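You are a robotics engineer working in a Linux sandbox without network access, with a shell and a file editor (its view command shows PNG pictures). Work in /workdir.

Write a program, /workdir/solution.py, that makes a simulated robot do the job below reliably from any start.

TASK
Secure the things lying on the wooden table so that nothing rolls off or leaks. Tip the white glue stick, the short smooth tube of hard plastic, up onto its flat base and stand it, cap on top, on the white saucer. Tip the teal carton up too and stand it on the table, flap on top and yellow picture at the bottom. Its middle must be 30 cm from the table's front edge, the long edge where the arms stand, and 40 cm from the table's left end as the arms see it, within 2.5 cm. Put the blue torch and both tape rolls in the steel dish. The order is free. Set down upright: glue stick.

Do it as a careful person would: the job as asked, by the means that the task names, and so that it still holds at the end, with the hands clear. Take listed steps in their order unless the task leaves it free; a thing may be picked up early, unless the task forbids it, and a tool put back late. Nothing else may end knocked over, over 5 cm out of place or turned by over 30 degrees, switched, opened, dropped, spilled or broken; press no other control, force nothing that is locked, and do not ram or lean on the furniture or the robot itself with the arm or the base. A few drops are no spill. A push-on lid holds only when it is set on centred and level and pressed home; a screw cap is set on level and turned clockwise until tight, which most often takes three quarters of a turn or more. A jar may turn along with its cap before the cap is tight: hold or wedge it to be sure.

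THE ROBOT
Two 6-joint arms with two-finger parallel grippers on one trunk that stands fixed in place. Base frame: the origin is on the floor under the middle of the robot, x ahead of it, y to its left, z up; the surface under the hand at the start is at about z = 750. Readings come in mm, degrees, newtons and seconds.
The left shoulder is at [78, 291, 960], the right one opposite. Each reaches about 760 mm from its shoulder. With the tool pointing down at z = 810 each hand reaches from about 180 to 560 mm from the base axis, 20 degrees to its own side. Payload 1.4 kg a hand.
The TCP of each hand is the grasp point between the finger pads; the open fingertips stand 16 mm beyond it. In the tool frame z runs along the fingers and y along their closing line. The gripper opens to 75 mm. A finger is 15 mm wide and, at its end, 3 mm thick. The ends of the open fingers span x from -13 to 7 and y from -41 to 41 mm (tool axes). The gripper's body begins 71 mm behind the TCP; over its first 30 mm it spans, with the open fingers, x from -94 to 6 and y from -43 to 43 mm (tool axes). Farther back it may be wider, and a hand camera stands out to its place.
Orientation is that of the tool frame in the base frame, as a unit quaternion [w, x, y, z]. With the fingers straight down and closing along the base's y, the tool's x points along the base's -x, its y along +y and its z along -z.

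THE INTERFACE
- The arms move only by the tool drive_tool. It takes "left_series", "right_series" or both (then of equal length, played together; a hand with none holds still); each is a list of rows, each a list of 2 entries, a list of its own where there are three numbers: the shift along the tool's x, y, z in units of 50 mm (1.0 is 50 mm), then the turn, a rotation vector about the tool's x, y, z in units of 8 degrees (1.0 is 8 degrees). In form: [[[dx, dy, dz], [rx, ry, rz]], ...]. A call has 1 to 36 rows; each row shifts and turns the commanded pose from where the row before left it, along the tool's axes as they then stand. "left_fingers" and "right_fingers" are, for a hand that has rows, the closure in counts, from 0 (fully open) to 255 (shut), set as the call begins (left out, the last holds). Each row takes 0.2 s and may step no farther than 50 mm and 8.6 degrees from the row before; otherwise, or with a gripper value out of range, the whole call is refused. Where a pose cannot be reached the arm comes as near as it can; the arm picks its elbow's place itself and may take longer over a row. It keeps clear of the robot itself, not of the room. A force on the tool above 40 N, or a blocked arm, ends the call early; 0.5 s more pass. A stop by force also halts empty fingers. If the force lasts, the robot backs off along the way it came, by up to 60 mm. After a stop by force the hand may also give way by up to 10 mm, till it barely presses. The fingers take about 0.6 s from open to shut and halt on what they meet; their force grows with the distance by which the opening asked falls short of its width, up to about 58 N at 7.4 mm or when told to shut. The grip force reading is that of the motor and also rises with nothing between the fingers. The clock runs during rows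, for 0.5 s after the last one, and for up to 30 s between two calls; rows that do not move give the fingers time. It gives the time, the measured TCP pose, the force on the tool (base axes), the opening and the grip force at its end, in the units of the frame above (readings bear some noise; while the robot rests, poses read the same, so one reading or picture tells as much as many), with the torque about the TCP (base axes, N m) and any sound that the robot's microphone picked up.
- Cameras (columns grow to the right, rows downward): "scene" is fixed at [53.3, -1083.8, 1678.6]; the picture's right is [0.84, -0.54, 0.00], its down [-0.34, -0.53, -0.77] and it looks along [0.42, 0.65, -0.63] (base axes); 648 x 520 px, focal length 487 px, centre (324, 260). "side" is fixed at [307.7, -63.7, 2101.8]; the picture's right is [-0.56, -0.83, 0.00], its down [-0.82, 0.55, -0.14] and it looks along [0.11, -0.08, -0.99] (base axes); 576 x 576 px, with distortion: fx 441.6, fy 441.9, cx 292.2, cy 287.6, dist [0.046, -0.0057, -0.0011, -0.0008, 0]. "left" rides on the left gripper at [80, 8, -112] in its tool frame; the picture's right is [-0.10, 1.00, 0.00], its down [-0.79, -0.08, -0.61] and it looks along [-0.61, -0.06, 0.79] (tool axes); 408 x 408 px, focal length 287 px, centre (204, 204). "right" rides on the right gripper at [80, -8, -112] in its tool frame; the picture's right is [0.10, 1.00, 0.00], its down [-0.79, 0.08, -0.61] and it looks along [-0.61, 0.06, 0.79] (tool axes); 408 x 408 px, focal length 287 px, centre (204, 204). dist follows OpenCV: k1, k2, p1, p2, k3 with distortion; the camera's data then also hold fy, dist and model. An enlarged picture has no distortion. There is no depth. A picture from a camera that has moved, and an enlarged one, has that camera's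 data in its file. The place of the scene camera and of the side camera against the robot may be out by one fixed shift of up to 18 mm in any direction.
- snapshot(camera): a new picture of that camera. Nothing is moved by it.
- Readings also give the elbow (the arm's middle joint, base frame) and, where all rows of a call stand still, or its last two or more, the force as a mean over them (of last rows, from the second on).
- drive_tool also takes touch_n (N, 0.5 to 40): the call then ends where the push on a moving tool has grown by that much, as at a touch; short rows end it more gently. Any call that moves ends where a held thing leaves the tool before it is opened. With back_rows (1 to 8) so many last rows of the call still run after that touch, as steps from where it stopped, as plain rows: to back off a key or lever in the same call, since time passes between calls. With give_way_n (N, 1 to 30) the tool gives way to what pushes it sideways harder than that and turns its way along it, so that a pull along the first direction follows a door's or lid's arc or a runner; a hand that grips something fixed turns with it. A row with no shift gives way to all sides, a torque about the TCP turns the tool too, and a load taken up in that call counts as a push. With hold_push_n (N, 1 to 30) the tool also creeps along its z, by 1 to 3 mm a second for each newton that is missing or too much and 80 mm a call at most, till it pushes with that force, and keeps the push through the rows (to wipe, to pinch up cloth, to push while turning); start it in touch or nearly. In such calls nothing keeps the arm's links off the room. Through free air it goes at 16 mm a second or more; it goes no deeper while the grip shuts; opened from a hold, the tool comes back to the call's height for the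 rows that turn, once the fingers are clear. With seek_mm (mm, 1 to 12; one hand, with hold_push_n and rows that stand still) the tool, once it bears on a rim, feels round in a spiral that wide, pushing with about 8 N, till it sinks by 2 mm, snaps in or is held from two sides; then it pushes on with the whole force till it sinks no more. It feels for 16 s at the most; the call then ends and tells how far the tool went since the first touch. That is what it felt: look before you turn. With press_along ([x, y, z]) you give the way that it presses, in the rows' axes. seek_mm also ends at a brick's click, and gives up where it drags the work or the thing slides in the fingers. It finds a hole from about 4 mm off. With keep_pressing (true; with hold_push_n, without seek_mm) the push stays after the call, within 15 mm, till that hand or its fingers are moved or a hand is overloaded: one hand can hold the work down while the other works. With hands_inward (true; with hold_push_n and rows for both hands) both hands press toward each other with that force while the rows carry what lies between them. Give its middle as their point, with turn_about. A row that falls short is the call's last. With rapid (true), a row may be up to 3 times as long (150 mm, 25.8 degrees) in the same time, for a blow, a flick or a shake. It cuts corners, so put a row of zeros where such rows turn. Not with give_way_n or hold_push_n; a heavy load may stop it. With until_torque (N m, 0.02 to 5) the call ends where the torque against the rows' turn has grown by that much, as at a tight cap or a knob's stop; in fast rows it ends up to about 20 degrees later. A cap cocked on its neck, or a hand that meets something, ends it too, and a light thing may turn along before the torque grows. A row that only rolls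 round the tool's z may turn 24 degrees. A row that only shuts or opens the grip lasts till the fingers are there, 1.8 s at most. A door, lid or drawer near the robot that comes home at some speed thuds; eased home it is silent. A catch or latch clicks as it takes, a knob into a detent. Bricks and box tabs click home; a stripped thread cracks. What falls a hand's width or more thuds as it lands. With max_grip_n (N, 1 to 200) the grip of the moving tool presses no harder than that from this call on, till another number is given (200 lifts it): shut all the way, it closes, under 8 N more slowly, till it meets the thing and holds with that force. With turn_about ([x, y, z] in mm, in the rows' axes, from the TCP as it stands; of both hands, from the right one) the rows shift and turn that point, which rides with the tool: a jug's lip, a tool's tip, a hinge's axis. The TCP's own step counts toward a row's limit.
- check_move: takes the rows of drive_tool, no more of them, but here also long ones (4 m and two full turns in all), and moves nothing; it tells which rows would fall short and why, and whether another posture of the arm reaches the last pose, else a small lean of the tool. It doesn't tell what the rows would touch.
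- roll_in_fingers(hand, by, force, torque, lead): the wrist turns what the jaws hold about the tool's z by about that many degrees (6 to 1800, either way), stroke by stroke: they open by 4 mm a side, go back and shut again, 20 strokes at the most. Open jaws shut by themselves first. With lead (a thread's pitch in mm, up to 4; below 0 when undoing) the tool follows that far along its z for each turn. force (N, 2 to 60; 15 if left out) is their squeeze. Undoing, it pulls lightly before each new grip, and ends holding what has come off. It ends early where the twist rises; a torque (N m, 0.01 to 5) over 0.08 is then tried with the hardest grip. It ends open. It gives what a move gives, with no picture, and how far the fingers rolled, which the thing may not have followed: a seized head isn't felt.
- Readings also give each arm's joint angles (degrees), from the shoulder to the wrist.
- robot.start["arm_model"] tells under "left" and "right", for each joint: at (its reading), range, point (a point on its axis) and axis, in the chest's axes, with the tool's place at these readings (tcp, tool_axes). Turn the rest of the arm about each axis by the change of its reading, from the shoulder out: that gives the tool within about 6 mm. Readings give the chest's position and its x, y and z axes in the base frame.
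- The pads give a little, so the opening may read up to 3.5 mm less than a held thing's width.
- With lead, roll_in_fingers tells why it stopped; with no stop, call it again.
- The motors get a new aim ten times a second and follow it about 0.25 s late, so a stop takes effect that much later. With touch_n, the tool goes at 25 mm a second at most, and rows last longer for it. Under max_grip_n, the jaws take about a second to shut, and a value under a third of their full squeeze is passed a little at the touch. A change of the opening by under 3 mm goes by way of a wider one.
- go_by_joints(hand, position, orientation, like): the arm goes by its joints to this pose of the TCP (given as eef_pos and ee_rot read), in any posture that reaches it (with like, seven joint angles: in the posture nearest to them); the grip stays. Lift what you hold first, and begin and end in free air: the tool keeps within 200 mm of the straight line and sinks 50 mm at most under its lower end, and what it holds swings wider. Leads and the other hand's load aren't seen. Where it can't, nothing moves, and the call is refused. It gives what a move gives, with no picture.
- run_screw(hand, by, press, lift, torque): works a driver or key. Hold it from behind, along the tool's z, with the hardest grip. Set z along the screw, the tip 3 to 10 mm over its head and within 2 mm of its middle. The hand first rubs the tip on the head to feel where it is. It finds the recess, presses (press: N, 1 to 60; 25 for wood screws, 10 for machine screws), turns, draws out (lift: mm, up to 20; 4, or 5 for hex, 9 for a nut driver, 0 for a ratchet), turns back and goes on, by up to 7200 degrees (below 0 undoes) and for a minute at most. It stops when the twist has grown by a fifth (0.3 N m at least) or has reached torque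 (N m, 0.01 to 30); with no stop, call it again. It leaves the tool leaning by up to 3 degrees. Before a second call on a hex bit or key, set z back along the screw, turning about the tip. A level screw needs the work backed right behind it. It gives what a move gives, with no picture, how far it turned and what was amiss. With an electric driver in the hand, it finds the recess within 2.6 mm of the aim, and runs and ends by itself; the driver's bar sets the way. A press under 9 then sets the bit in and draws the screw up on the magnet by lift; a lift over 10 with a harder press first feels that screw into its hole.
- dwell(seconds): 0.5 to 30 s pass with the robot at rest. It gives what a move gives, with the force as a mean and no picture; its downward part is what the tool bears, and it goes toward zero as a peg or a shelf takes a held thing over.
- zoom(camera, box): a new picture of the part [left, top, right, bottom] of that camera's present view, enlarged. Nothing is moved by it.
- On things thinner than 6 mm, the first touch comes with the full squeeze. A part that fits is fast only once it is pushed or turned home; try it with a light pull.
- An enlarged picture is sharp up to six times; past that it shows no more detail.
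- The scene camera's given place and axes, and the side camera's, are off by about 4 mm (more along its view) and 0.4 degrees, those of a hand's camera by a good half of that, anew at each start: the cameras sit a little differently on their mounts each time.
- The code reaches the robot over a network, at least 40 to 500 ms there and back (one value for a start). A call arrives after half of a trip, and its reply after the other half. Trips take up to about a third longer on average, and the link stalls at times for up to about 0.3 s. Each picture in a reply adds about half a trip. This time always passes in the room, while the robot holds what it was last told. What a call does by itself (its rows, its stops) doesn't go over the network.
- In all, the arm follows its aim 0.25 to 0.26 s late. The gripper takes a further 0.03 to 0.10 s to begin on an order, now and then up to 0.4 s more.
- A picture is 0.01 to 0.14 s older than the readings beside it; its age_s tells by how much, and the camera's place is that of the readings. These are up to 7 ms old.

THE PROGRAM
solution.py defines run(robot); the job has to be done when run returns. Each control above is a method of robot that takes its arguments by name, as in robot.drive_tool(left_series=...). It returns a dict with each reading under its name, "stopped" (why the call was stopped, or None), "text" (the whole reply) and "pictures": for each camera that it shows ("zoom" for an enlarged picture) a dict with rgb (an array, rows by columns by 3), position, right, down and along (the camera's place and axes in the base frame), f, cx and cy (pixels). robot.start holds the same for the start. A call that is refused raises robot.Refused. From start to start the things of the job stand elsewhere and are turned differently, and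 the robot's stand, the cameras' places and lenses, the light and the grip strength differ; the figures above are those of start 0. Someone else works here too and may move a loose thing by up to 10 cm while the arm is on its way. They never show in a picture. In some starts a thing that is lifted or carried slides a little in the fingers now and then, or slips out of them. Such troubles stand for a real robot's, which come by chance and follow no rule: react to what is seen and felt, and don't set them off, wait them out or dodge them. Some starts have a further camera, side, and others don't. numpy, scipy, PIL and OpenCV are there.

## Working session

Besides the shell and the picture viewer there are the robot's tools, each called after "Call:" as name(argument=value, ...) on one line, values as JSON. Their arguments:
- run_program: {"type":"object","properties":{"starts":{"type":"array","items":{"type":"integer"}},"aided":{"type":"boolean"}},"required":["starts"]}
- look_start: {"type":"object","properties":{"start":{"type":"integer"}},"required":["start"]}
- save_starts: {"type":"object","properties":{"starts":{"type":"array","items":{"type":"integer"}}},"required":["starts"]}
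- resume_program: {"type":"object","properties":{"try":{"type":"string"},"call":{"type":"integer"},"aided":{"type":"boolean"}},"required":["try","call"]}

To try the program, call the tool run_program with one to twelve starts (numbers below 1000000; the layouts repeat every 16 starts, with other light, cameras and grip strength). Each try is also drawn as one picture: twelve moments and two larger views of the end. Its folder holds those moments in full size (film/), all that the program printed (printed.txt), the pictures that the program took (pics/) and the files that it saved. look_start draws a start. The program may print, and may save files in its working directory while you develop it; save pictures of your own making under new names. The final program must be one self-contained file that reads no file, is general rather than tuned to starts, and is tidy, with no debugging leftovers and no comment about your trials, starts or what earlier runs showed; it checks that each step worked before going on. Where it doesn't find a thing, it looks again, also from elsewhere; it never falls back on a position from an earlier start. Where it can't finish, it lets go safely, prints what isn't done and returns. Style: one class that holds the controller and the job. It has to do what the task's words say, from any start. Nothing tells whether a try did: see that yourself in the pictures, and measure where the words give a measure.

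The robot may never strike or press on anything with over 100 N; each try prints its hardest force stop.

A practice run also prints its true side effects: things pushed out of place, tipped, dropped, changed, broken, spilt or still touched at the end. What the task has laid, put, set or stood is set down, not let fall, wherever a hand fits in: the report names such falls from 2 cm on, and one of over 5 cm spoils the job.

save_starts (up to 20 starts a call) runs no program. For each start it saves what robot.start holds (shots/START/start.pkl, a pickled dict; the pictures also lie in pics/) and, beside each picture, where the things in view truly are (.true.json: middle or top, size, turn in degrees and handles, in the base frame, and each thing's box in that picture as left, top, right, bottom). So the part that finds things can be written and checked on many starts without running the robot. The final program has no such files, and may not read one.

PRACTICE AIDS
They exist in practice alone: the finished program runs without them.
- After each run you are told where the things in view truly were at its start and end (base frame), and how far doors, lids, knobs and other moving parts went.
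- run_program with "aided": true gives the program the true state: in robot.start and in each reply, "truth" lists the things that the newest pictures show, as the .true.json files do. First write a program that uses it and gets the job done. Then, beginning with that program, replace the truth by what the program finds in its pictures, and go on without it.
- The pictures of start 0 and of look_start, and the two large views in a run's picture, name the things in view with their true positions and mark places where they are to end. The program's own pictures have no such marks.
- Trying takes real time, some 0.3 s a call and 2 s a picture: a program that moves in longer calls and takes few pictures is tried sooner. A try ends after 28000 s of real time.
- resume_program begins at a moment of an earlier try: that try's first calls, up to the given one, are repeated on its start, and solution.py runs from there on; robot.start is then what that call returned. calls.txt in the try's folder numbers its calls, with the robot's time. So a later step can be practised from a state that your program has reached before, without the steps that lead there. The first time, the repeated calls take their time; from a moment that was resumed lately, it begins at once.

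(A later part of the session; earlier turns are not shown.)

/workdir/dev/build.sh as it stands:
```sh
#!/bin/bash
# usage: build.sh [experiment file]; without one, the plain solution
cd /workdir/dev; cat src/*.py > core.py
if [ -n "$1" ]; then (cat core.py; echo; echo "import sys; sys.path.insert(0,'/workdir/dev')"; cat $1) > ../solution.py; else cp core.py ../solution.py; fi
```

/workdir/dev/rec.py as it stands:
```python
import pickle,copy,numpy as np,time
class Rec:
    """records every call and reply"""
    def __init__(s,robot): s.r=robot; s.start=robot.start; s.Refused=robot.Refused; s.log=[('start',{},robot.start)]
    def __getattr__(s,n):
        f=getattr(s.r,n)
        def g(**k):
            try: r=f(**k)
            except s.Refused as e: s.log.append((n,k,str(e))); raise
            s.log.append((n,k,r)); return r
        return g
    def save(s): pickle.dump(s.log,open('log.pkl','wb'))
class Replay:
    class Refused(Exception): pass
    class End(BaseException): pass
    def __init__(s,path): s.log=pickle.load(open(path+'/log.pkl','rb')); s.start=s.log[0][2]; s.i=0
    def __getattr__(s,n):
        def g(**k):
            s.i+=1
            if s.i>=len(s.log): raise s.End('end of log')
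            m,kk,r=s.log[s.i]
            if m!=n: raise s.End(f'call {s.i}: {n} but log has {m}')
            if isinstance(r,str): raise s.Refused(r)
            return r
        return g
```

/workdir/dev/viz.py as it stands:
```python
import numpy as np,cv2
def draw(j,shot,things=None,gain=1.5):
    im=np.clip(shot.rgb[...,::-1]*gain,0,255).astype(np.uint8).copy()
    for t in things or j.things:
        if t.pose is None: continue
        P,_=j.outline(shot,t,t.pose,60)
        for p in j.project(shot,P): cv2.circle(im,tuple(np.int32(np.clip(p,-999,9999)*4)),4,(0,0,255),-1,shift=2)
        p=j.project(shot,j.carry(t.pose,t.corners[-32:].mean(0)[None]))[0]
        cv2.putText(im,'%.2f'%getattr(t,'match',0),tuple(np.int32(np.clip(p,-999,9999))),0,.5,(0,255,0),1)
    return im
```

```bash
cd /workdir/dev; cat src/50_things.py
```

```text
    # ---------------------------------------------------------------- finding things

    @staticmethod
    def ring(power, count=32):
        """Points round a section of half widths 1."""
        angles = np.linspace(0, 2 * np.pi, count, endpoint=False)
        points = np.c_[np.cos(angles), np.sin(angles)]
        return points / (abs(points) ** power).sum(1, keepdims=True) ** (1 / power)

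    def model(self, name):
        """A thing that is not yet found, with the corners of its shape and points and normals on its skin."""
        thing = self.Thing(name, **SHAPES[name])
        rings, section = np.array(thing.rings, float), self.ring(thing.power)
        thing.length, thing.half = np.ptp(rings[:, 0]), rings[:, 1:].max(0)
        thing.corners = np.vstack([np.c_[section * ring[1:], np.full(32, ring[0])] for ring in rings])
        section = section[::2]
        outward = np.sign(section) * abs(section) ** (thing.power - 1)
        outward = np.c_[outward / np.linalg.norm(outward, axis=1, keepdims=True), np.zeros(16)]
        skin = [(section * [np.interp(z, rings[:, 0], half) for half in rings.T[1:]], z, outward)
                for z in np.linspace(rings[0, 0], rings[-1, 0], int(thing.length / 11) + 3)]
        skin += [(section * ring[1:] * share, ring[0] + share * way / 5, np.tile(way * Z, (16, 1)))
                 for ring, way in ((rings[0], -1), (rings[-1], 1)) for share in (0.4, 0.86)]
        thing.skin = np.vstack([np.c_[across, np.full(16, z)] for across, z, _ in skin])
        thing.normals = np.vstack([normals for _, _, normals in skin])
        thing.rests = [self.pose(height * Z, tilt * Y) @ self.pose(turn=spin * Z) for spin, tilt, height in thing.rests]
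        return thing

    def silhouette(self, shot, points):
        mask = np.zeros(shot.rgb.shape[:2], np.uint8)
        spots = np.clip(self.project(shot, points[(points - shot.pose[:3, 3]) @ shot.pose[:3, 2] > 10]), -5000, 5000)
        return cv2.fillConvexPoly(mask, cv2.convexHull(np.int32(spots)), 1) if len(spots) else mask

    def colours(self, shot):
        """Masks of the picture's colours, judged against the wood so that the light doesn't matter."""
        if not hasattr(shot, "masks"):
            wood = shot.rgb[self.is_wood(shot.rgb)]
            if len(wood) > 3000 or shot.camera not in self.wood:
                self.wood[shot.camera] = np.median(wood, 0) if len(wood) else np.array([67, 64, 36])
            rgb = (cv2.GaussianBlur(shot.rgb, (0, 0), 0.7) + 0.5) / self.wood[shot.camera]
            red, light, blue = np.log(rgb[..., 0] / rgb[..., 1]), rgb[..., 1], np.log(rgb[..., 2] / rgb[..., 1])
            warmth = red + 0.22 * blue
            seen = cv2.erode(np.uint8(shot.rgb.any(-1)), np.ones((3, 3))) > 0
            for part in getattr(shot, "hidden", ()):
                seen[cv2.dilate(self.silhouette(shot, part), np.ones((11, 11))) > 0] = False
            masks = {"pink": (warmth > 0.19) & (blue > 0.05), "blue": (warmth < -0.16) & (blue > 0.55 - 0.3 * red)}
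            masks["teal"] = (warmth < -0.11) & (blue > 0.14) & ~masks["blue"]
            coloured = masks["pink"] | masks["blue"] | masks["teal"]
            masks["grey"] = (blue > 0.35) & ~coloured
            masks.update(pale=masks["grey"] & (light > 0.55), dark=(blue > 0.26) & (light < 0.75) & ~masks["blue"] & ~masks["pink"],
                         cool=(red < -0.1) & ~masks["grey"], unwood=masks["grey"] | coloured, unteal=~masks["teal"], seen=seen)
            shot.masks = {name: np.float32(mask & seen) for name, mask in masks.items()}
            shot.light = np.float32(np.log(light))
        return shot.masks

    def canvas(self, shot, thing, pose=None):
        """Layers of a picture: the thing's colours, the brightness, where the thing can show, and its telling colour."""
        masks = self.colours(shot)
        telling, seen = masks[thing.colours[0]], masks["seen"].copy()
        fill = np.max([masks[name] for name in thing.colours], 0)
        if pose is not None:
            for other in self.things:
                if other is thing or other.pose is None or other.hollow:
                    continue
                near, far = (np.linalg.norm((place - shot.pose)[:2, 3]) for place in (other.pose, pose))
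                if other.held or near < far - 15:
                    seen[self.silhouette(shot, self.carry(other.pose, other.corners)) > 0] = 0
            if not thing.hollow and self.inside(self.dish, pose[:3, 3], 8):
                # The steel mirrors all but the telling colour, and the dish's wall hides the rest.
                fill = telling = cv2.morphologyEx(telling, cv2.MORPH_CLOSE, np.ones((9, 9)))
                seen *= self.silhouette(shot, self.carry(self.dish.pose, self.dish.corners * [0.92, 0.9, 1]))
        return cv2.merge([fill, shot.light, seen, telling])

    def outline(self, shot, thing, pose, count):
        """Points on the thing's outline as the camera sees it, and the outward direction at each."""
        corners = self.carry(pose, thing.corners)
        spots = self.project(shot, corners)
        order = cv2.convexHull(np.float32(spots), returnPoints=False)[:, 0]
        order = np.r_[order, order[0]]
        run = np.r_[0, np.cumsum(np.linalg.norm(np.diff(spots[order], axis=0), axis=1))]
        marks = (np.arange(count) + 0.5) / count * run[-1]
        index = np.searchsorted(run, marks) - 1
        first, edge = corners[order[index]], np.diff(corners[order], axis=0)[index]
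        points = first + edge * ((marks - run[index]) / np.diff(run)[index])[:, None]
        outward = np.cross(edge, points - shot.pose[:3, 3])
        outward *= np.sign((outward * (points - corners.mean(0))).sum(1, keepdims=True))
        return points, outward / np.linalg.norm(outward, axis=1, keepdims=True)

    def matches(self, shot, canvas, thing, pose, shifts, gap, count=48):
        """How well outline and colour bands match the picture, from 0 to 1, for the pose under each shift."""
        def under(image, points):
            return self.sample(image, self.project(shot, shifts[:, None] + points))

        points, outward = self.outline(shot, thing, pose, count)
        depth = gap * np.resize([1, 0.4], count)[:, None] * outward
        inner, outer = under(canvas, points - depth), under(canvas, points + depth)
        filled = np.maximum(inner[..., 0], (points - pose[:3, 3]) @ pose[:3, 2] < thing.yellow)
        edge = np.max([1 - outer[..., 0], inner[..., 3] - outer[..., 3],
                       0.5 * np.minimum(1, abs(inner[..., 1] - outer[..., 1]) / 0.3)], 0)
        match = (filled * edge * outer[..., 2]).sum(1) / np.maximum(outer[..., 2].sum(1), 0.45 * count)
        toward = (shot.pose[:3, 3] - pose[:3, 3]) @ pose[:3, :3]
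        for low, high, colour, share in thing.bands:
            band = (thing.skin[:, 2] > low) & (thing.skin[:, 2] < high)
            facing = thing.normals[band] @ toward / np.linalg.norm(toward)
            if facing.max() < 0.04:
                continue
            points = self.carry(pose, thing.skin[band][facing >= 0.7 * facing.max()])
            seen = under(canvas, points)[..., 2]
            found = (under(shot.masks[colour], points) * seen).sum(1)
            match *= 0.4 + 0.6 * np.minimum(1, (found + 1) / (share * seen.sum(1) + 1))
        return match

    def contrasts(self, shot, canvas, thing, pose, shifts, gap, count=48):
        """How much of the outline runs along a step in brightness, whatever the colours, under each shift."""
        points, outward = self.outline(shot, thing, pose, count)
        inner, outer = (self.sample(canvas, self.project(shot, shifts[:, None] + points + depth * gap * outward))
                        for depth in (-0.55, 0.55))
        step, seen = abs(inner[..., 1] - outer[..., 1]), inner[..., 2] * outer[..., 2]
        return (seen * step / (step + 0.06)).sum(1) / np.maximum(seen.sum(1), 0.3 * count)

    def refine(self, shot, thing, pose):
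        """The best match near a resting pose; white on white is told by its edges alone."""
        canvas = self.canvas(shot, thing, pose)
        measure = self.contrasts if thing is self.stick and self.floor(pose[:3, 3]) > TABLE else self.matches
        grid = np.array(list(product(range(-3, 4), range(-3, 4), [0])))
        reach = np.linalg.norm(thing.corners @ pose[:2, :3].T, axis=1).max()
        turns = [0] if thing.power == 2 and abs(pose[2, 2]) > 0.95 else range(-3, 4)
        for step in (3, 1.5, 0.7):
            trials = np.outer(turns, Z) * np.degrees(step / reach)
            found = np.array([measure(shot, canvas, thing, self.nudge(pose, np.r_[0, 0, 0, turn]),
                                      grid * step, 1 + 1.2 * step, 96) for turn in trials])
            weights = np.exp((found - found.max()) / 0.012)
            pose = self.nudge(pose, np.r_[weights.sum(0) @ grid * step, weights.sum(1) @ trials] / weights.sum())
        return pose, measure(shot, canvas, thing, pose, np.zeros((1, 3)), 3.5, 96)[0]

    def cap_first(self, shot, pose):
        """The glue stick's pose with z towards the seam of its cap, and how clearly the seam shows."""
        toward = (shot.pose[:3, 3] - pose[:3, 3]) @ pose[:3, :3]
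        around = np.arctan2(toward[1], toward[0]) + np.radians(np.arange(-40, 41, 10))
        along = np.arange(-24, 24.1, 0.25)
        points = 10 * np.c_[np.cos(around), np.sin(around), 0 * around][:, None] + along[:, None] * Z
        light = self.sample(np.log(shot.rgb.sum(-1) + 1), self.project(shot, self.carry(pose, points)))
        # The seam runs all round, unlike the print.
        dip = np.percentile(np.minimum(np.roll(light, 8, 1), np.roll(light, -8, 1)) - light, 25, axis=0)
        ahead, behind = (dip[abs(along - seam) < 4.5].max(initial=0) for seam in (14.8, -14.8))
        return (pose if ahead >= behind else pose @ self.pose(turn=180 * X)), abs(ahead - behind)

    def drift(self, thing, pose):
        """How far the thing's farthest corner would have to go to this pose."""
        return np.linalg.norm(self.carry(pose, thing.corners) - self.carry(thing.pose, thing.corners), axis=1).max()

    def inside(self, vessel, points, margin=0.0):
        """Which points are over the dish or saucer, at least a margin in from its rim."""
        if vessel.pose is None:
            return np.zeros(points.shape[:-1], bool)
        local = (points - vessel.pose[:3, 3]) @ vessel.pose[:3, :2]
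        return (abs(local / (vessel.half - margin)) ** vessel.power).sum(-1) < 1

    def floor(self, points):
        """The height of what a thing would rest on there."""
        return TABLE + sum(vessel.hollow[-1][2] * self.inside(vessel, points, 8) for vessel in (self.dish, self.saucer))

    def on_table(self, points):
        """How far points are in from the table's front edge and left end, whichever is less."""
        return (((points - self.corner[:3, 3]) @ self.corner[:3, :2]) * [1, -1]).min(-1)

    def search(self, shot, thing, allowed):
        """The best match of a thing that rests anywhere in the picture where it is allowed: pose and match."""
        canvas, size = self.canvas(shot, thing), max(thing.length, 2 * thing.half.max())
        pitch = np.clip(thing.half.min() / 2.5, 4, 9)
        shape = (int(MAP[2] / pitch), int(MAP[3] / pitch))
        places = np.concatenate([np.moveaxis(np.indices(shape), 0, -1) * pitch + MAP[:2], np.full(shape + (1,), TABLE)], -1)
        places[..., 2] = TABLE if thing.hollow else self.floor(places)
        free = (self.on_table(places) > -10) & allowed(places)
        best = (None, 0.0)
        for rest in thing.rests:
            middle = TABLE + self.carry(rest, thing.corners)[:, 2].mean()
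            telling, filled = (self.from_above(shot, np.ascontiguousarray(layer), MAP[:2], shape, pitch, middle)
                               for layer in (shot.masks[thing.colours[0]], canvas[..., 0]))
            wide, narrow = int(size / 2 / pitch) | 1, int(2 * thing.half.min() / pitch) | 1
            seeds = places[free & (cv2.blur(telling, (wide, wide)) > 0.1) & (cv2.blur(filled, (narrow, narrow)) > 0.35)]
            cells = np.floor(seeds[:, :2] / (0.2 * np.linalg.norm(shot.pose[:3, 3] - seeds[:1]) + 30)) @ [1000, 1]
            upright = abs(rest[2, 2]) > 0.9
            span = 1 if upright and thing.power == 2 else 360 if len(thing.bands) > 1 and not upright else 180
            found, tried = [], []
            for cell in np.unique(cells):
                group = seeds[cells == cell]
                for heading in np.arange(0, span, np.degrees(2.6 * pitch / size)):
                    pose = self.pose(group.mean(0), heading * Z) @ rest
                    fits = self.matches(shot, canvas, thing, pose, group - group.mean(0), 1.4 * pitch, 40)
                    found.append((fits.max(), self.pose(group[fits.argmax()], heading * Z) @ rest))
            for fit, pose in sorted(found, key=lambda item: -item[0]):
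                if len(tried) < 4 and fit > 0.15 and all(abs(pose - other)[:3, 3].max() > 15
                                                         or abs(pose - other)[:3, :3].max() > 0.5 for other in tried):
                    tried.append(pose)
                    best = max(best, self.confirm(shot, thing, pose, new=True), key=lambda item: item[1])
        return best

    def confirm(self, shot, thing, pose, new=False):
        """Refine a resting thing's pose; a newly found tube counts as the glue stick only with the seam of a cap."""
        pose, match = self.refine(shot, thing, pose)
        if thing is not self.stick:
            return pose, match
        turned, seam = self.cap_first(shot, pose)
        if new:
            return turned, match * min(0.4 + seam / 0.05, 1)
        return turned if seam > 0.05 else pose, match

    def find_corner(self, shot):
        """The table top's front left corner, as a pose with x along the left end and y along the front edge."""
        masks = self.colours(shot)
        wood = self.from_above(shot, masks["seen"] - masks["unwood"], MAP[:2], MAP[2:]) > 0.5
        wood = cv2.morphologyEx(np.uint8(wood), cv2.MORPH_OPEN, np.ones((9, 9)))
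        labels, sizes = cv2.connectedComponentsWithStats(wood)[1:3]
        top = labels == 1 + sizes[1:, cv2.CC_STAT_AREA].argmax()
        seen = self.from_above(shot, masks["seen"], MAP[:2], MAP[2:]) > 0.5
        edges = []
        for axis, cells in enumerate((np.c_[top.argmax(0), np.arange(MAP[3])][top.any(0)],
                                      np.c_[np.arange(MAP[2]), MAP[3] - 1 - top[:, ::-1].argmax(1)][top.any(1)])):
            outward = np.array([(-1, 0), (0, 1)][axis])
            cells = cells[seen[tuple(np.clip(cells + 6 * outward, 0, np.array(MAP[2:]) - 1).T)]]
            if len(cells) < 100:
                raise self.Trouble("the table's edges aren't seen")
            points, eye = cells + MAP[:2] - 2 * outward, shot.pose[:3, 3]
            if (eye[:2] - np.median(points, 0)) @ outward > 0:
                # From this side the outline is the lower edge of the board.
                points = points + (points - eye[:2]) * TABLE_THICKNESS / (eye[2] - TABLE)
            edges.append(points)
        front, left = edges
        line = least_squares(lambda line: front[:, 0] - line[0] - line[1] * front[:, 1],
                             [np.median(front[:, 0]), 0], loss="cauchy").x
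        frame = self.pose([line[0], 0, TABLE], -np.degrees(np.arctan(line[1])) * Z)
        self.corner = frame @ self.pose(np.median((left - frame[:2, 3]) @ frame[:2, 1]) * Y)

    def map_clutter(self, shot, lost):
        """How high everything else on the table can be at most, from what it hides of the wood."""
        other = self.colours(shot)["unwood"].copy()
        for thing in self.things:
            if thing.pose is not None and thing not in lost:
                corners = self.carry(thing.pose, thing.corners)
                other[cv2.dilate(self.silhouette(shot, np.r_[corners, corners * [1, 1, 0] + TABLE * Z] if thing.hollow
                                                 else corners), np.ones((15, 15))) > 0] = 0
        shape = (MAP[2] // 2, MAP[3] // 2)
        places = np.concatenate([np.moveaxis(np.indices(shape), 0, -1) * 2.0 + MAP[:2], np.zeros(shape + (1,))], -1)
        solid = np.uint8((self.on_table(places) > 6) & (self.from_above(shot, other, MAP[:2], shape, 2, TABLE) > 0.5))
        solid = cv2.morphologyEx(solid, cv2.MORPH_OPEN, np.ones((4, 4))) > 0
        self.clutter = np.zeros(shape, np.float32)
        for height in TABLE + np.arange(8, 160, 8):
            self.clutter[solid] = height
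            solid &= self.from_above(shot, other, MAP[:2], shape, 2, height) > 0.5
```

```bash
cd /workdir/dev; cat src/60_plan.py
```

```text
    # ---------------------------------------------------------------- planning

    @staticmethod
    def finger_points(opening, way):
        """Points on one finger, from its tip back to its root."""
        return np.array([(x, way * (opening / 2 + y), z) for z in (16, 8, 0, -12, -26, -42, -58)
                         for x in (np.interp(z, [-58, 0, 16], [-38, -13, -4]), 7)
                         for y in (0, np.interp(z, [-58, 0, 16], [28, 6, 3]))])

    def hand_points(self, opening):
        """Points on the fingers, their slides, the gripper's body and the camera, in the tool frame."""
        slides = product((-90, -64, -16), np.outer([-1, 1], [opening / 2, opening / 2 + 28]).ravel(), [-58])
        body = product((-94, -69, -44, -19, 6), (-43, -22, 0, 22, 43), [-69])
        neck = [(-76, 0, -120), (-44, -32, -120), (-44, 32, -120), (20, 0, -113), (50, 0, -113)]
        camera = product((77, 99), (-19, 19), (-109, -131))
        return np.vstack([self.finger_points(opening, -1), self.finger_points(opening, 1), *slides, *body, *neck, *camera])

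    def heights(self, without=None):
        """The height of everything on the table, widened by each of the gaps."""
        top = cv2.resize(self.clutter, MAP[:1:-1], interpolation=cv2.INTER_NEAREST)
        for thing in self.things:
            if thing.pose is None or thing is without:
                continue
            corners = self.carry(thing.pose, thing.corners)
            slabs = [(corners[at:at + 64], corners[at:at + 64, 2].max()) for at in range(0, len(corners) - 32, 32)]
            if thing is self.torch:
                switch = self.carry(thing.pose, SWITCH)
                slabs.append((switch, switch[:, 2].max()))
            if thing.hollow:
                rings = np.vstack([np.linspace(*pair, 9) for pair in zip(thing.hollow, thing.hollow[1:])])
                slabs = [(self.carry(thing.pose, np.c_[self.ring(thing.power) * ring[:2], np.zeros(32)]), TABLE + ring[2])
                         for ring in rings]
            layer = np.zeros_like(top)
            for points, height in slabs:
                cv2.fillConvexPoly(layer, cv2.convexHull(np.int32(np.round(points[:, 1::-1] - MAP[1::-1]))), height)
            top = np.maximum(top, layer)
        layers = []
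        for step in np.diff(GAPS, prepend=0):
            top = cv2.dilate(top, cv2.getStructuringElement(cv2.MORPH_ELLIPSE, (2 * step + 1,) * 2))
            layers.append(top)
        return cv2.merge(layers)

    def gaps(self, heights, points):
        """How far points are from the things on the table, as far as the gaps tell it."""
        return np.minimum(np.float32(GAPS), points[..., 2:] - self.on_map(heights, points)).max(-1)

    def room(self, side, joints, points, heights, sink=0.0):
        """The least distance of these points of the hand, and of the wrist, from things, table and the robot's stand."""
        motors = self.links(side, joints)[:, 2:]
        wrist = (motors[:, :, None] + 42 * np.array([X, -X, Y, -Y, -Z, -0.71 * (X + Z)])).reshape(len(joints), -1, 3)
        world = np.float32(np.concatenate([self.carry(self.tool_at(side, joints), points), wrist], 1))
        stand = np.maximum(world[..., 0] - self.errors[side][6] - STAND_FRONT, world[..., 2] - STAND_TOP)
        world[..., 2] -= sink
        # The fingertips may come close to the table, since that is how they reach round a thing.
        spare = 10 * np.r_[(points[:, 2] > -30) & (abs(points[:, 0]) < 30), np.zeros(wrist.shape[1])]
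        return np.minimum(np.minimum(self.gaps(heights, world), stand - 3), world[..., 2] - TABLE - 2 + spare).min(1)

    def fitness(self, side, tools, away, opening, heights, ample):
        """How well an arm can work at each pose and leave it along the way given: 1 is good, 0 is barely."""
        shape = tools.shape[:-2]
        stops = [self.joints_for(side, poses.reshape(-1, 4, 4)) for poses in (tools, self.pose(away) @ tools)]
        score = np.minimum((np.minimum(stops[0][1], stops[1][1]) - 2) / 7, 1.2)
        points = self.hand_points(opening)
        for joints, _ in stops:
            left = np.flatnonzero(score > 0)
            for part in np.array_split(left, len(left) // 4000 + 1) if len(left) else ():
                score[part] = np.minimum(score[part], self.room(side, joints[part], points, heights) / ample)
        return score.reshape(shape)

    def way_out(self, thing, poses, tools):
        """The hand comes to and leaves a low thing from above, and a tall one along the fingers."""
        tall = np.ptp(self.carry(poses, thing.corners[::4])[..., 2], axis=-1) > 65
        return np.where(tall[..., None], -55 * tools[..., :3, 2], LIFT * Z)

    def grasps(self, thing):
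        """Ways to grip the thing as it rests, in its own frame, with the width gripped and a liking for each."""
        spin, tilt, grip = np.array(list(product(np.arange(0, 360, thing.repeat), np.arange(-180, 180, 5),
                                                 range(len(thing.grips))))).T
        local = (self.pose(np.take(thing.grips, grip)[:, None] * Z, spin[:, None] * Z)
                 @ self.pose(turn=tilt[:, None] * X) @ self.pose(turn=-90 * Z))
        tools = thing.pose @ local
        lean = np.degrees(np.arccos(np.clip(-tools[:, 2, 2], -1, 1)))
        corners = self.carry(thing.pose, thing.corners)[:, 2]
        lowest = self.carry(tools, self.finger_points(0, 1))[..., 2].min(1)
        tools[:, 2, 3] += np.maximum(corners.min() + thing.lowest - lowest, 0)
        local = np.linalg.inv(thing.pose) @ tools
        skin = self.carry(np.linalg.inv(local), thing.skin)
        behind = ((skin[..., 0] > -100) & (skin[..., 0] < 14) & (skin[..., 2] < -58)).any(1)
        at_camera = np.linalg.norm(skin - [88, 0, -120], axis=-1).min(1) < 32
        steepest = 80 if np.ptp(corners) > 65 else 26 if thing in self.rolls else 46
        keep = (abs(tools[:, 2, 1]) < 0.06) & (lean < steepest) & ~behind & ~at_camera
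        near = abs(thing.skin[:, 2] - thing.grips[0]) < 12
        widths = np.ptp(skin[:, near, 1], axis=1)
        return local[keep], widths[keep], (-0.08 * grip - 0.15 * (lean / 40) ** 2)[keep]

    def carton_goal(self):
        return self.carry(self.corner, np.array([[CARTON_FROM_FRONT, -CARTON_FROM_LEFT, 0]]))[0]

    def resting(self, thing):
        """The thing's pose with its place and heading taken out."""
        return min(thing.rests, key=lambda rest: abs(rest[2, :3] - thing.pose[2, :3]).sum())

    def goals(self, thing, heights):
        """Poses in which the thing may end, and what each is worth."""
        headings = self.pose(turn=np.arange(0, 360, 10)[:, None] * Z)
        if thing is self.carton or thing is self.stick:
            middle = self.carton_goal() if thing is self.carton else self.saucer.pose[:3, 3] + 5 * Z
            shifts = np.r_[[[0, 0, 0]], np.c_[9 * self.ring(2, 6), np.zeros(6)]]
            poses = (self.pose(middle + shifts + thing.length / 2 * Z)[:, None] @ headings).reshape(-1, 4, 4)
            free = self.gaps(heights, self.carry(poses, thing.skin) + 12 * Z).min(1)
            return poses, np.minimum(free / 8, 1.2) - 0.03 * np.linalg.norm(poses[:, :2, 3] - middle[:2], axis=1)
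        # The torch lies along one side of the dish and the rolls along the other, a finger apart.
        if thing is self.torch:
            slots = np.array(list(product((-4, 0, 4), (-14, -12, -9, -5, 0, 5, 9, 12, 14), [0])))
            worth = 1.3 - 0.06 * (14 - abs(slots[:, 1]))
            headings = self.pose(turn=np.array([-6, 0, 6, 174, 180, 186])[:, None] * Z)
        else:
            slots = np.array(list(product((-52, -42, -35, -29, -24, -12, 0, 12, 24, 29, 35, 42, 52),
                                          (-27, -24, -21, -17, -9, 0, 9, 17, 21, 24, 27), [0])))
            worth = 1.3 - 0.025 * abs(abs(slots[:, 0]) - 29) - 0.015 * abs(abs(slots[:, 1]) - 23)
            headings = headings[::2]
        others = [other for other in self.rolls if other is not thing and self.is_done(other)]
        if others and not self.is_done(self.torch):
            lane = (others[0].pose - self.dish.pose)[:3, 3] @ self.dish.pose[:3, 1]
            worth = worth - 0.5 * ((slots[:, 1] * lane < 0) != (thing is self.torch))
        poses = self.dish.pose @ self.pose(slots + 4 * Z)[:, None] @ headings @ self.resting(thing)
        # A thing that grazes the dish's wall or a neighbour still slides into place.
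        skin = self.carry(poses, thing.skin - 3 * thing.normals)
        skin[..., 2] -= 2.5
        rise, near = np.moveaxis(np.maximum(self.on_map(heights, skin)[..., :2] - skin[..., 2:], 0).max(2), -1, 0)
        poses[..., 2, 3] += rise
        worth = worth[:, None] - 0.035 * rise - 0.008 * near
        best = np.argsort(-worth.max(1))[:10]
        return poses[best].reshape(-1, 4, 4), worth[best].ravel()

    def stopovers(self, thing, heights):
        """Free poses on the table where the thing can be laid down to be gripped anew."""
        spots = np.array(list(product(range(70, 400, 30), range(-690, -60, 30), [0])))
        headings = self.pose(turn=np.arange(0, 360, 15)[:, None] * Z)
        rest = thing.rests[0] if thing.pose[2, 2] < -0.9 else self.resting(thing)
        poses = (self.corner @ self.pose(spots)[:, None] @ headings @ rest).reshape(-1, 4, 4)
        skin = self.carry(poses, thing.skin[::3])
        skin[..., 2] = TABLE
        elsewhere = np.linalg.norm((poses - thing.pose)[:, :3, 3], axis=1) > 40
        return poses[elsewhere & (self.gaps(heights, skin).min(1) >= GAPS[-1]) & (self.on_table(skin).min(1) > 45)]

    def openings(self, width, in_dish=False):
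        return min(width + (8 if in_dish else 20), OPENING)

    def vessel_for(self, thing):
        return self.saucer if thing is self.stick else self.dish if thing in (self.torch, *self.rolls) else None

    def plan(self, thing):
        """The thing's next move: to its goal or, where no one grip serves well, to a stopover."""
        if thing.pose is None or (self.vessel_for(thing) or thing).pose is None:
            return None
        heights = self.heights(thing)
        grasps, widths, liking = self.grasps(thing)
        goals, worth = self.goals(thing, heights)
        if not len(grasps):
            return None

        def rate(side, poses, chosen, in_dish=False):
            tools = poses[:, None] @ grasps[chosen]
            return self.fitness(side, tools, self.way_out(thing, poses[:, None], tools),
                                self.openings(widths.max(), in_dish) - 2 * in_dish, heights, 4 if in_dish else 8)

        def best_of(values, count):
            return np.argsort(-values)[:max(1, min(count, (values > 0).sum()))]

        everything, moves, picks, ends = np.arange(len(grasps)), [], {}, {}
        for side in SIDES:
            picks[side] = rate(side, thing.pose[None], everything)[0]
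            for tried, failed in thing.failures:
                change = abs(thing.pose @ grasps - failed)[:, :3] / [0.2, 0.2, 0.2, 20]
                picks[side] -= 0.35 * (tried == side) * (change.max((1, 2)) < 1)
            ends[side] = np.minimum(rate(side, goals, everything, self.vessel_for(thing) is self.dish), 1.2)
            ends[side] = np.minimum(ends[side], worth[:, None]) + 0.1 * np.minimum(ends[side], worth[:, None].max())
            least = np.minimum(picks[side], ends[side])
            values = np.where(least > 0, least + liking + 0.1 * (picks[side] + worth[:, None]), -9)
            goal, grasp = np.unravel_index(values.argmax(), values.shape)
            moves.append((values.max(), side, grasp, goals[goal], True))
        if max(move[0] for move in moves) < 0.75 and thing.stopovers < 4:
            spots = self.stopovers(thing, heights)
            onward = np.full(len(spots), -9.0)
            for side in SIDES:
                end = ends[side].max(0)
                chosen = best_of(np.where(end > 0, end + liking, 0), 20)
                least = np.minimum(rate(side, spots, chosen), end[chosen])
                onward = np.maximum(onward, np.where(least > 0, least + liking[chosen], -9).max(1))
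            spots, onward = spots[onward > -9], onward[onward > -9]
            for side in SIDES if len(spots) else ():
                chosen = best_of(np.where(picks[side] > 0, picks[side] + liking, 0), 20)
                least = np.minimum(rate(side, spots, chosen), picks[side][chosen])
                change = spots - thing.pose
                values = (np.minimum(np.where(least > 0, least + liking[chosen], -9), onward[:, None] + 0.2)
                          + (0.3 * onward - 0.0004 * np.linalg.norm(change[:, :3, 3], axis=1)
                             - 0.02 * np.linalg.norm(change[:, :3, :3], axis=(1, 2)))[:, None] - 0.6)
                spot, grasp = np.unravel_index(values.argmax(), values.shape)
                moves.append((values.max(), side, chosen[grasp], spots[spot], False))
        value, side, grasp, goal, final = max(moves, key=lambda move: move[0])
        if value < -3:
            return None
        return SimpleNamespace(thing=thing, side=side, grasp=grasps[grasp], width=widths[grasp], heights=heights,
                               origin=thing.pose, goal=goal, final=final, value=value)

    def is_done(self, thing):
        if thing.pose is None:
            return False
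        middle, upright = thing.pose[:3, 3], thing.pose[2, 2] > 0.98
        if thing is self.carton:
            return upright and np.linalg.norm((middle - self.carton_goal())[:2]) < 18
        if thing is self.stick:
            return upright and self.inside(self.saucer, middle, 35)
        return self.inside(self.dish, middle, 14)
```

```bash
cd /workdir/dev; cat src/70_job.py; cat dbg.py dbgcls.py
```

```text
    # ---------------------------------------------------------------- keeping track of the things

    def hide_robot(self, shot):
        """Mark the parts of a picture that the robot may hide."""
        shot.hidden = []
        ball = 55 * np.array([step / np.linalg.norm(step) for step in product((-1, 0, 1), repeat=3) if any(step)])
        for side in [shot.camera] if shot.camera in SIDES else SIDES:
            opening = self.reading[side + "_width"]
            parts = [self.finger_points(opening, way) for way in (-1, 1)]
            if side == shot.camera:
                parts.append(np.array(list(product((-94, -6), (-70, 70), (-58, -71)))))
                stand = product((0, STAND_FRONT), range(-400, 401, 25), (TABLE, STAND_TOP))
                shot.hidden.append(np.array(list(stand)) + self.errors[side][6] * X)
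            else:
                links = self.links(side, self.joints(side))
                shot.hidden += [np.r_[start + ball, end + ball] for start, end in zip(np.r_[links[:1] - 90 * Z, links], links)]
                points = self.hand_points(opening)
                parts.append(np.r_[points[points[:, 2] < -50], ball - [HAND_OFFSET, 0, HAND]])
            shot.hidden += [self.carry(self.tool(side), part) for part in parts]
        return shot

    def look(self, camera, thing=None):
        """A hand's whole picture, which also refines its arm's calibration, or the scene camera's round a thing."""
        if camera in SIDES:
            shot = self.picture(camera)
            self.learn_from(SimpleNamespace(**vars(shot)))
            self.place_camera(shot)
            return self.hide_robot(shot)
        middle = self.project(self.view(camera), thing.pose[:3, 3])
        return self.hide_robot(self.picture(camera, np.r_[middle - [80, 64], middle + [80, 64]]))

    def look_at(self, place):
        """A picture of a place on the table, from above, by the nearer hand if that gets there well."""
        heights = self.heights()
        views = np.array([self.looking_down([*place, TABLE + 50], lean, heading) @ self.pose([20, 0, -distance])
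                          for distance, lean, heading in product((130, 90), (0, 20, 35), (0, -40, 40))])
        fits = {side: np.minimum(self.fitness(side, views, 10 * Z, OPENING, heights, 12), 1) for side in SIDES}
        side = max(SIDES, key=lambda side: fits[side].max() - 1e-4 * np.linalg.norm(self.tool(side)[:2, 3] - place))
        if fits[side].max() < 0.4:
            raise self.Trouble("no hand gets over the place to be looked at")
        self.go_over(side, views[fits[side].argmax()], heights)
        return self.look(side)

    def share_seen(self, shot, thing):
        """How much of the place where the thing is believed to be shows in the picture."""
        outline = self.outline(shot, thing, thing.pose, 48)[0]
        return self.sample(self.canvas(shot, thing, thing.pose), self.project(shot, outline))[:, 2].mean()

    def note(self, thing, pose):
        """Take down a thing's pose; what lies in the dish goes along with it."""
        if thing is self.dish and thing.pose is not None:
            pose = pose @ self.pose(turn=180 * Z * (pose[:3, 0] @ thing.pose[:3, 0] < 0))
            for content in list(filter(self.is_done, (self.torch, *self.rolls))):
                content.pose = pose @ np.linalg.inv(thing.pose) @ content.pose
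        thing.pose = pose

    def find(self, shot, thing):
        """Look for a thing where it was and then anywhere in the picture; returns whether it is found."""
        twins = [roll.pose[:3, 3] for roll in self.rolls
                 if thing in self.rolls and roll is not thing and roll.pose is not None]
        # The dish's wall hides what lies in it from afar, so that is only looked for outside.
        afar = shot.camera not in SIDES
        stowed = afar and self.vessel_for(thing) is self.dish and self.is_done(thing)

        def allowed(points):
            free = ~(stowed & self.inside(self.dish, points, -10))
            for twin in twins:
                free = free & (np.linalg.norm((points - twin)[..., :2], axis=-1) > 28)
            return free

        pose, match = (None, 0.0) if thing.pose is None or stowed else self.confirm(shot, thing, thing.pose)
        if match < SURE:
            other, better = self.search(shot, thing, allowed)
            if better > max(match + 0.1, thing.least, SURE * stowed):
                pose, match = other, better
        # A pose that is known from close by is better than one from afar.
        if match >= SEEN and not (afar and thing.pose is not None and self.drift(thing, pose) < 13):
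            self.note(thing, pose)
        return match >= SEEN or stowed

    def look_over(self):
        """Bring every thing's pose up to date from above; what isn't seen there is sought with the hands."""
        for side in SIDES:
            self.park(side)
        overview = self.hide_robot(self.survey())
        order = self.things[:2] + sorted(self.things[2:], key=self.is_done)
        lost = [thing for thing in order if not self.find(overview, thing)]
        self.map_clutter(overview, lost)
        for thing in lost:
            if not self.seek(thing) and thing.pose is not None:
                thing.lose(thing.pose)

    def seek(self, thing):
        """Look for a thing with the hands' cameras, first over the place where it was; returns whether it is seen."""
        last = thing.lost_at if thing.pose is None else thing.pose
        places = [pose[:2, 3] for pose in (last, self.dish.pose) if pose is not None]
        places += [(self.corner[0, 3] + x, y) for x in (70, 220) for y in (220, 70, -80, -230)]
        for place in places if thing.hunts < 2 else ():
            with suppress(self.Trouble):
                if self.find(self.look_at(place), thing):
                    return True
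        thing.hunts += 1
        return False

    # ---------------------------------------------------------------- moving one thing

    def go_over(self, side, tool, heights, load=None):
        """Bring one hand to a pose in free air, with the other out of its way."""
        for other in SIDES.keys() - {side}:
            self.park(other)
        self.travel(side, self.joints_for(side, tool)[0], heights, load)

    def holds(self, move):
        return abs(self.reading[move.side + "_width"] + 1.5 - move.width) < 6

    def pick(self, move):
        """Check from close by that the thing is still there, then grip and lift it."""
        side, thing = move.side, move.thing
        away = self.way_out(thing, thing.pose, thing.pose @ move.grasp)
        self.set_fingers(side, OPENING)
        self.go_over(side, self.pose(away) @ thing.pose @ move.grasp, self.heights())
        shot = self.look(side)
        pose, match = self.confirm(shot, thing, thing.pose)
        if match < SEEN or self.drift(thing, pose) > 17:
            self.find(shot, thing)
            raise self.Trouble(f"the {thing.name} isn't where it was")
        thing.pose = move.origin = pose
        tool = pose @ move.grasp
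        self.set_fingers(side, self.openings(move.width, self.inside(self.dish, pose[:3, 3])))
        left = self.close_in(side, tool, away / np.linalg.norm(away), 44, 0)
        if (self.settle(side, tool) if left is None else left) > 6:
            raise self.Trouble(f"the fingers don't get round the {thing.name}")
        self.set_fingers(side, 0, thing.squeeze)
        if not self.holds(move):
            raise self.Trouble(f"the fingers missed the {thing.name}")
        thing.held = True
        self.straight(side, self.pose(LIFT * Z) @ tool)
        self.settle(side, self.pose(LIFT * Z) @ tool, 4)

    def bring(self, move, goal):
        """Carry the held thing over a pose."""
        load = self.carry(np.linalg.inv(move.grasp), move.thing.skin[::2])
        self.go_over(move.side, self.pose(LIFT * Z) @ goal @ move.grasp, move.heights, load)
        if not self.holds(move):
            raise self.Trouble(f"the {move.thing.name} slipped")
        move.thing.pose = self.tool(move.side) @ np.linalg.inv(move.grasp)

    def shift_of(self, vessel, shot):
        """Look whether the dish or saucer under the held thing is still there; returns a small shift to follow."""
        if self.share_seen(shot, vessel) < 0.4:
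            shot = self.look("scene", vessel)
        if self.share_seen(shot, vessel) < 0.4:
            return np.zeros(3)
        pose, match = self.confirm(shot, vessel, vessel.pose)
        if match < 0.8 * SEEN or self.drift(vessel, pose) > 16:
            raise self.Trouble(f"the {vessel.name} isn't where it was")
        return 0.6 * (pose - vessel.pose)[:3, 3] * (match > SURE)

    def set_down(self, move, goal, leeway=np.inf):
        """Lower the held thing until it bears on something, at most a leeway above the goal, and let go of it."""
        side, thing = move.side, move.thing
        in_dish = self.inside(self.dish, goal[:3, 3])
        left = self.close_in(side, goal @ move.grasp, Z, 42 if in_dish else 28, -20)
        if left is None or left > leeway or not self.holds(move):
            raise self.Trouble(f"the {thing.name} doesn't come to rest where it should")
        self.bias[side] = np.zeros(6)
        self.straight(side, self.tool(side))
        self.set_fingers(side, self.openings(move.width, in_dish))
        thing.held, thing.pose = False, goal.copy()
        thing.pose[2, 3] = self.floor(goal[:3, 3]) + self.resting(thing)[2, 3]
        tool = self.tool(side)
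        self.straight(side, self.pose(self.way_out(thing, goal, tool)) @ tool)
        self.set_fingers(side, OPENING)

    def inspect_dish(self):
        """See from close by how the things have come to rest in the dish."""
        shot = self.look_at(self.dish.pose[:2, 3])
        if self.find(shot, self.dish):
            for thing in list(filter(self.is_done, (self.torch, *self.rolls))):
                if not self.find(shot, thing):
                    thing.lose(thing.pose)

    def make(self, move):
        """Carry out a planned move."""
        thing, goal = move.thing, move.goal
        vessel = self.vessel_for(thing) if move.final else None
        self.pick(move)
        self.bring(move, goal)
        shot = self.look(move.side)
        if vessel:
            goal = self.pose(self.shift_of(vessel, shot)) @ goal
        self.set_down(move, goal, 18 if vessel is self.dish else 14)
        thing.stopovers += not move.final
        if vessel is self.dish:
            self.inspect_dish()

    def recover(self, move):
        """After a trouble, put what is still held back or else down where it is, and get the hand up and open."""
        side, thing = move.side, move.thing
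        thing.failures.append((side, move.origin @ move.grasp))
        for back in (True, True, False):
            with suppress(self.Trouble):
                if thing.held and self.holds(move):
                    pose = self.tool(side) @ np.linalg.inv(move.grasp)
                    height = self.carry(pose, thing.corners)[:, 2].min() - TABLE
                    if back:
                        self.straight(side, self.pose(max(LIFT - height, 10) * Z) @ self.tool(side))
                        self.bring(move, move.origin)
                    self.set_down(move, move.origin if back else self.pose(-height * Z) @ pose)
                    return
        if thing.held:
            thing.lose(self.tool(side))
        with suppress(self.Trouble):
            self.set_fingers(side, self.reading[side + "_width"] + 14)
            tool = self.tool(side)
            if tool[2, 3] < (move.origin @ move.grasp)[2, 3] + LIFT - 10:
                self.straight(side, self.pose(self.way_out(thing, move.origin, tool)) @ tool)
            self.set_fingers(side, OPENING)

    # ---------------------------------------------------------------- the job

    def get_ready(self):
        for side in SIDES:
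            self.jump(side, READY)
            self.follow(side, PARKED)
        self.overview = self.hide_robot(self.survey())
        self.calibrate()
        self.find_corner(self.overview)

    def undone(self):
        return [thing for thing in (self.torch, *self.rolls, self.carton, self.stick) if not self.is_done(thing)]

    def next_move(self):
        """The first good move in the order of the job, in which the things that can topple come last."""
        moves = []
        for move in filter(None, map(self.plan, self.undone())):
            moves.append(move)
            if move.value > 0.55:
                break
        return max(moves, key=lambda move: move.value, default=None)

    def work(self):
        try:
            self.get_ready()
            for count in range(MOST_MOVES + 1):
                move = None
                try:
                    self.look_over()
                    move = self.next_move() if count < MOST_MOVES else None
                    if move is None:
                        break
                    self.make(move)
                except self.Trouble as trouble:
                    print(f"Trouble: {trouble}.")
                    if move:
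                        self.recover(move)
            for side in SIDES:
                self.park(side)
        except self.Trouble as trouble:
            print(f"Giving up: {trouble}.")
        undone = ", ".join(thing.name for thing in self.undone())
        print(f"Not done: {undone}." if undone else "All is done.")


def run(robot):
    TableJob(robot).work()
from rec import Rec
from dbgcls import make_debug
def run(robot):
    import traceback
    R=Rec(robot); j=make_debug(TableJob,globals())(R)
    try: j.work()
    except Exception: print(traceback.format_exc()[-900:])
    finally: R.save(); j.finish()
import numpy as np, cv2, time, pickle, os
from types import SimpleNamespace
from viz import draw
def make_debug(Base,G,outdir='.'):
    np.set_printoptions(precision=1,suppress=True,linewidth=200)
    class D(Base):
        def __init__(s,r):
            s.lines=[]; s.n=0; s.t0=time.process_time(); s.insearch=False; s.states=[]; super().__init__(r)
        def log(s,*a,show=False):
            n=len(s.robot.log) if not hasattr(type(s.robot),'End') else s.robot.i
            t=' '.join(str(x) for x in a); s.lines.append(f"[{n} t={s.reading['clock']:.0f} cpu={time.process_time()-s.t0:.0f}] "+t)
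            if show: print(t)
        def finish(s):
            open(outdir+'/dbg.txt','w').write('\n'.join(s.lines)+'\n'); pickle.dump(s.states,open(outdir+'/states.pkl','wb'))
        def rel(s,p): return (p[:3,3]-s.corner[:3,3])@s.corner[:3,:3]
        def save(s,shot,things,tag):
            im=draw(s,shot,things)
            for part in getattr(shot,'hidden',()):
                cv2.polylines(im,[cv2.convexHull(np.int32(np.clip(s.project(shot,part),-5000,5000)))],True,(255,128,0),1)
            cv2.putText(im,tag,(4,16),0,.55,(0,255,255),2); s.n+=1
            cv2.imwrite(f'{outdir}/d{s.n:02d}_{shot.camera}.jpg',im)
            sh=SimpleNamespace(**{k:v for k,v in vars(shot).items() if k not in('masks','light')}); sh.rgb=np.uint8(np.clip(shot.rgb,0,255))
            s.states.append(dict(n=s.n,tag=tag,shot=sh,poses=[t.pose for t in s.things],corner=s.corner,wood=dict(s.wood),
                                 tool={k:s.tool(k) for k in('left','right')},move=getattr(s,'mv',None)))
        def find_corner(s,shot):
            super().find_corner(shot); s.log('corner',s.corner[:3,3],s.turn_of(s.corner)[2].round(2),'sights',len(s.sights),show=True)
            for k in s.errors: s.log(k,s.errors[k],len(s.fingertips[k]))
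        def search(s,shot,thing,*a):
            s.insearch=True; r=super().search(shot,thing,*a); s.insearch=False
            s.log('  search',shot.camera,thing.name,None if r[0] is None else r[0][:3,3],round(float(r[1]),2)); thing.match=max(r[1],getattr(thing,'match',0)); return r
        def confirm(s,shot,thing,pose,new=False):
            p,m=super().confirm(shot,thing,pose,new)
            if not s.insearch:
                s.log('  confirm',shot.camera,thing.name,p[:3,3],'d',(p-pose)[:2,3],s.turn_of(p@np.linalg.inv(pose))[2].round(1),round(float(m),2))
                thing.match=m
                if shot.camera!='scene' or shot.rgb.shape[:2]==s.robot.start['pictures']['scene']['rgb'].shape[:2]: s.save(shot,[SimpleNamespace(**{**vars(thing),'pose':p,'match':m})],thing.name)
            return p,m
        def map_clutter(s,shot,lost):
            super().map_clutter(shot,lost); s.log('overview lost',[t.name for t in lost],show=bool(lost)); s.save(shot,s.things,'overview')
        def make(s,m):
            a=m.thing.pose@m.grasp; b=m.goal@m.grasp; L=lambda a:round(float(np.degrees(np.arccos(np.clip(-a[2,2],-1,1)))))
            s.cur=m; s.mv=dict(name=m.thing.name,side=m.side,grasp=m.grasp,goal=m.goal,final=m.final,width=m.width)
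            s.log(f'{m.thing.name[:5]} {m.side[0]} {"goal" if m.final else "stop"} v{m.value:.2f} lean {L(a)}>{L(b)}',m.goal[:3,3].round(),show=True)
            super().make(m)
        def settle(s,side,target,*a):
            n=len(s.robot.log); d0=(s.tool(side)-target)[:3,3]; r=super().settle(side,target,*a)
            s.log('  settle',d0,'->',(s.tool(side)-target)[:3,3],s.turn_of(s.tool(side)@np.linalg.inv(target)),'calls',len(s.robot.log)-n,'bias',s.bias[side]); return r
        def straight(s,side,target,*a,**k):
            super().straight(side,target,*a,**k)
            s.log('  straight',target[:3,3],'miss',(s.tool(side)-target)[:3,3],'F',np.array(s.reading[side+'_ft_force']),'w',s.reading[side+'_width'])
        def travel(s,side,joints,*a):
            super().travel(side,joints,*a); s.log('  travel',side,np.array(joints),'miss',s.joints(side)-joints)
        def set_fingers(s,side,o,*a):
            r=super().set_fingers(side,o,*a); s.log('  fingers',round(float(o),1),'->',s.reading[side+'_width'],s.reading[side+'_grip_force'])
            if o==0: s.heldpic(s.cur,'gripped')
        def send(s,*a,**k):
            try: super().send(*a,**k)
            except s.Trouble as e: s.log('  STOP',e); raise
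        def learn_from(s,shot,search=False):
            a=s.tool_at(shot.camera,shot.joints); r=super().learn_from(shot,search)
            if s.corner is not None: s.log('  learn',shot.camera,r,(s.tool_at(shot.camera,shot.joints)-a)[:3,3],'left',(shot.pose@np.linalg.inv(s.mount(shot.camera))-s.tool_at(shot.camera,shot.joints))[:3,3])
            return r
        def close_in(s,*a):
            r=super().close_in(*a); s.log('  close_in left',r); return r
        def heldpic(s,m,tag):
            sh=s.hide_robot(s.picture(m.side)); p=s.tool(m.side)@np.linalg.inv(m.grasp)
            s.save(sh,[SimpleNamespace(**{**vars(m.thing),'pose':p,'match':0})],tag)
            s.states[-1]['truth']=s.robot.log[-1][2].get('truth'); s.states[-1]['width']=s.reading[m.side+'_width']
        def pick(s,m):
            super().pick(m); s.heldpic(m,'lifted')
        def bring(s,m,g):
            super().bring(m,g); s.heldpic(m,'brought')
        def recover(s,m):
            s.log('RECOVER'); super().recover(m)
    return D
```

```bash
cd /workdir/dev; ./build.sh dbg.py; cp core.py core12.py; python3 -c "import ast;ast.parse(open('../solution.py').read())"; df -h /workdir | tail -1; free -m
```

```text
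/dev/vda        252G  3.6G   78G   5% /
               total        used        free      shared  buff/cache   available
Mem:            3987         368        3206          13         638        3619
Swap:              0           0           0
```

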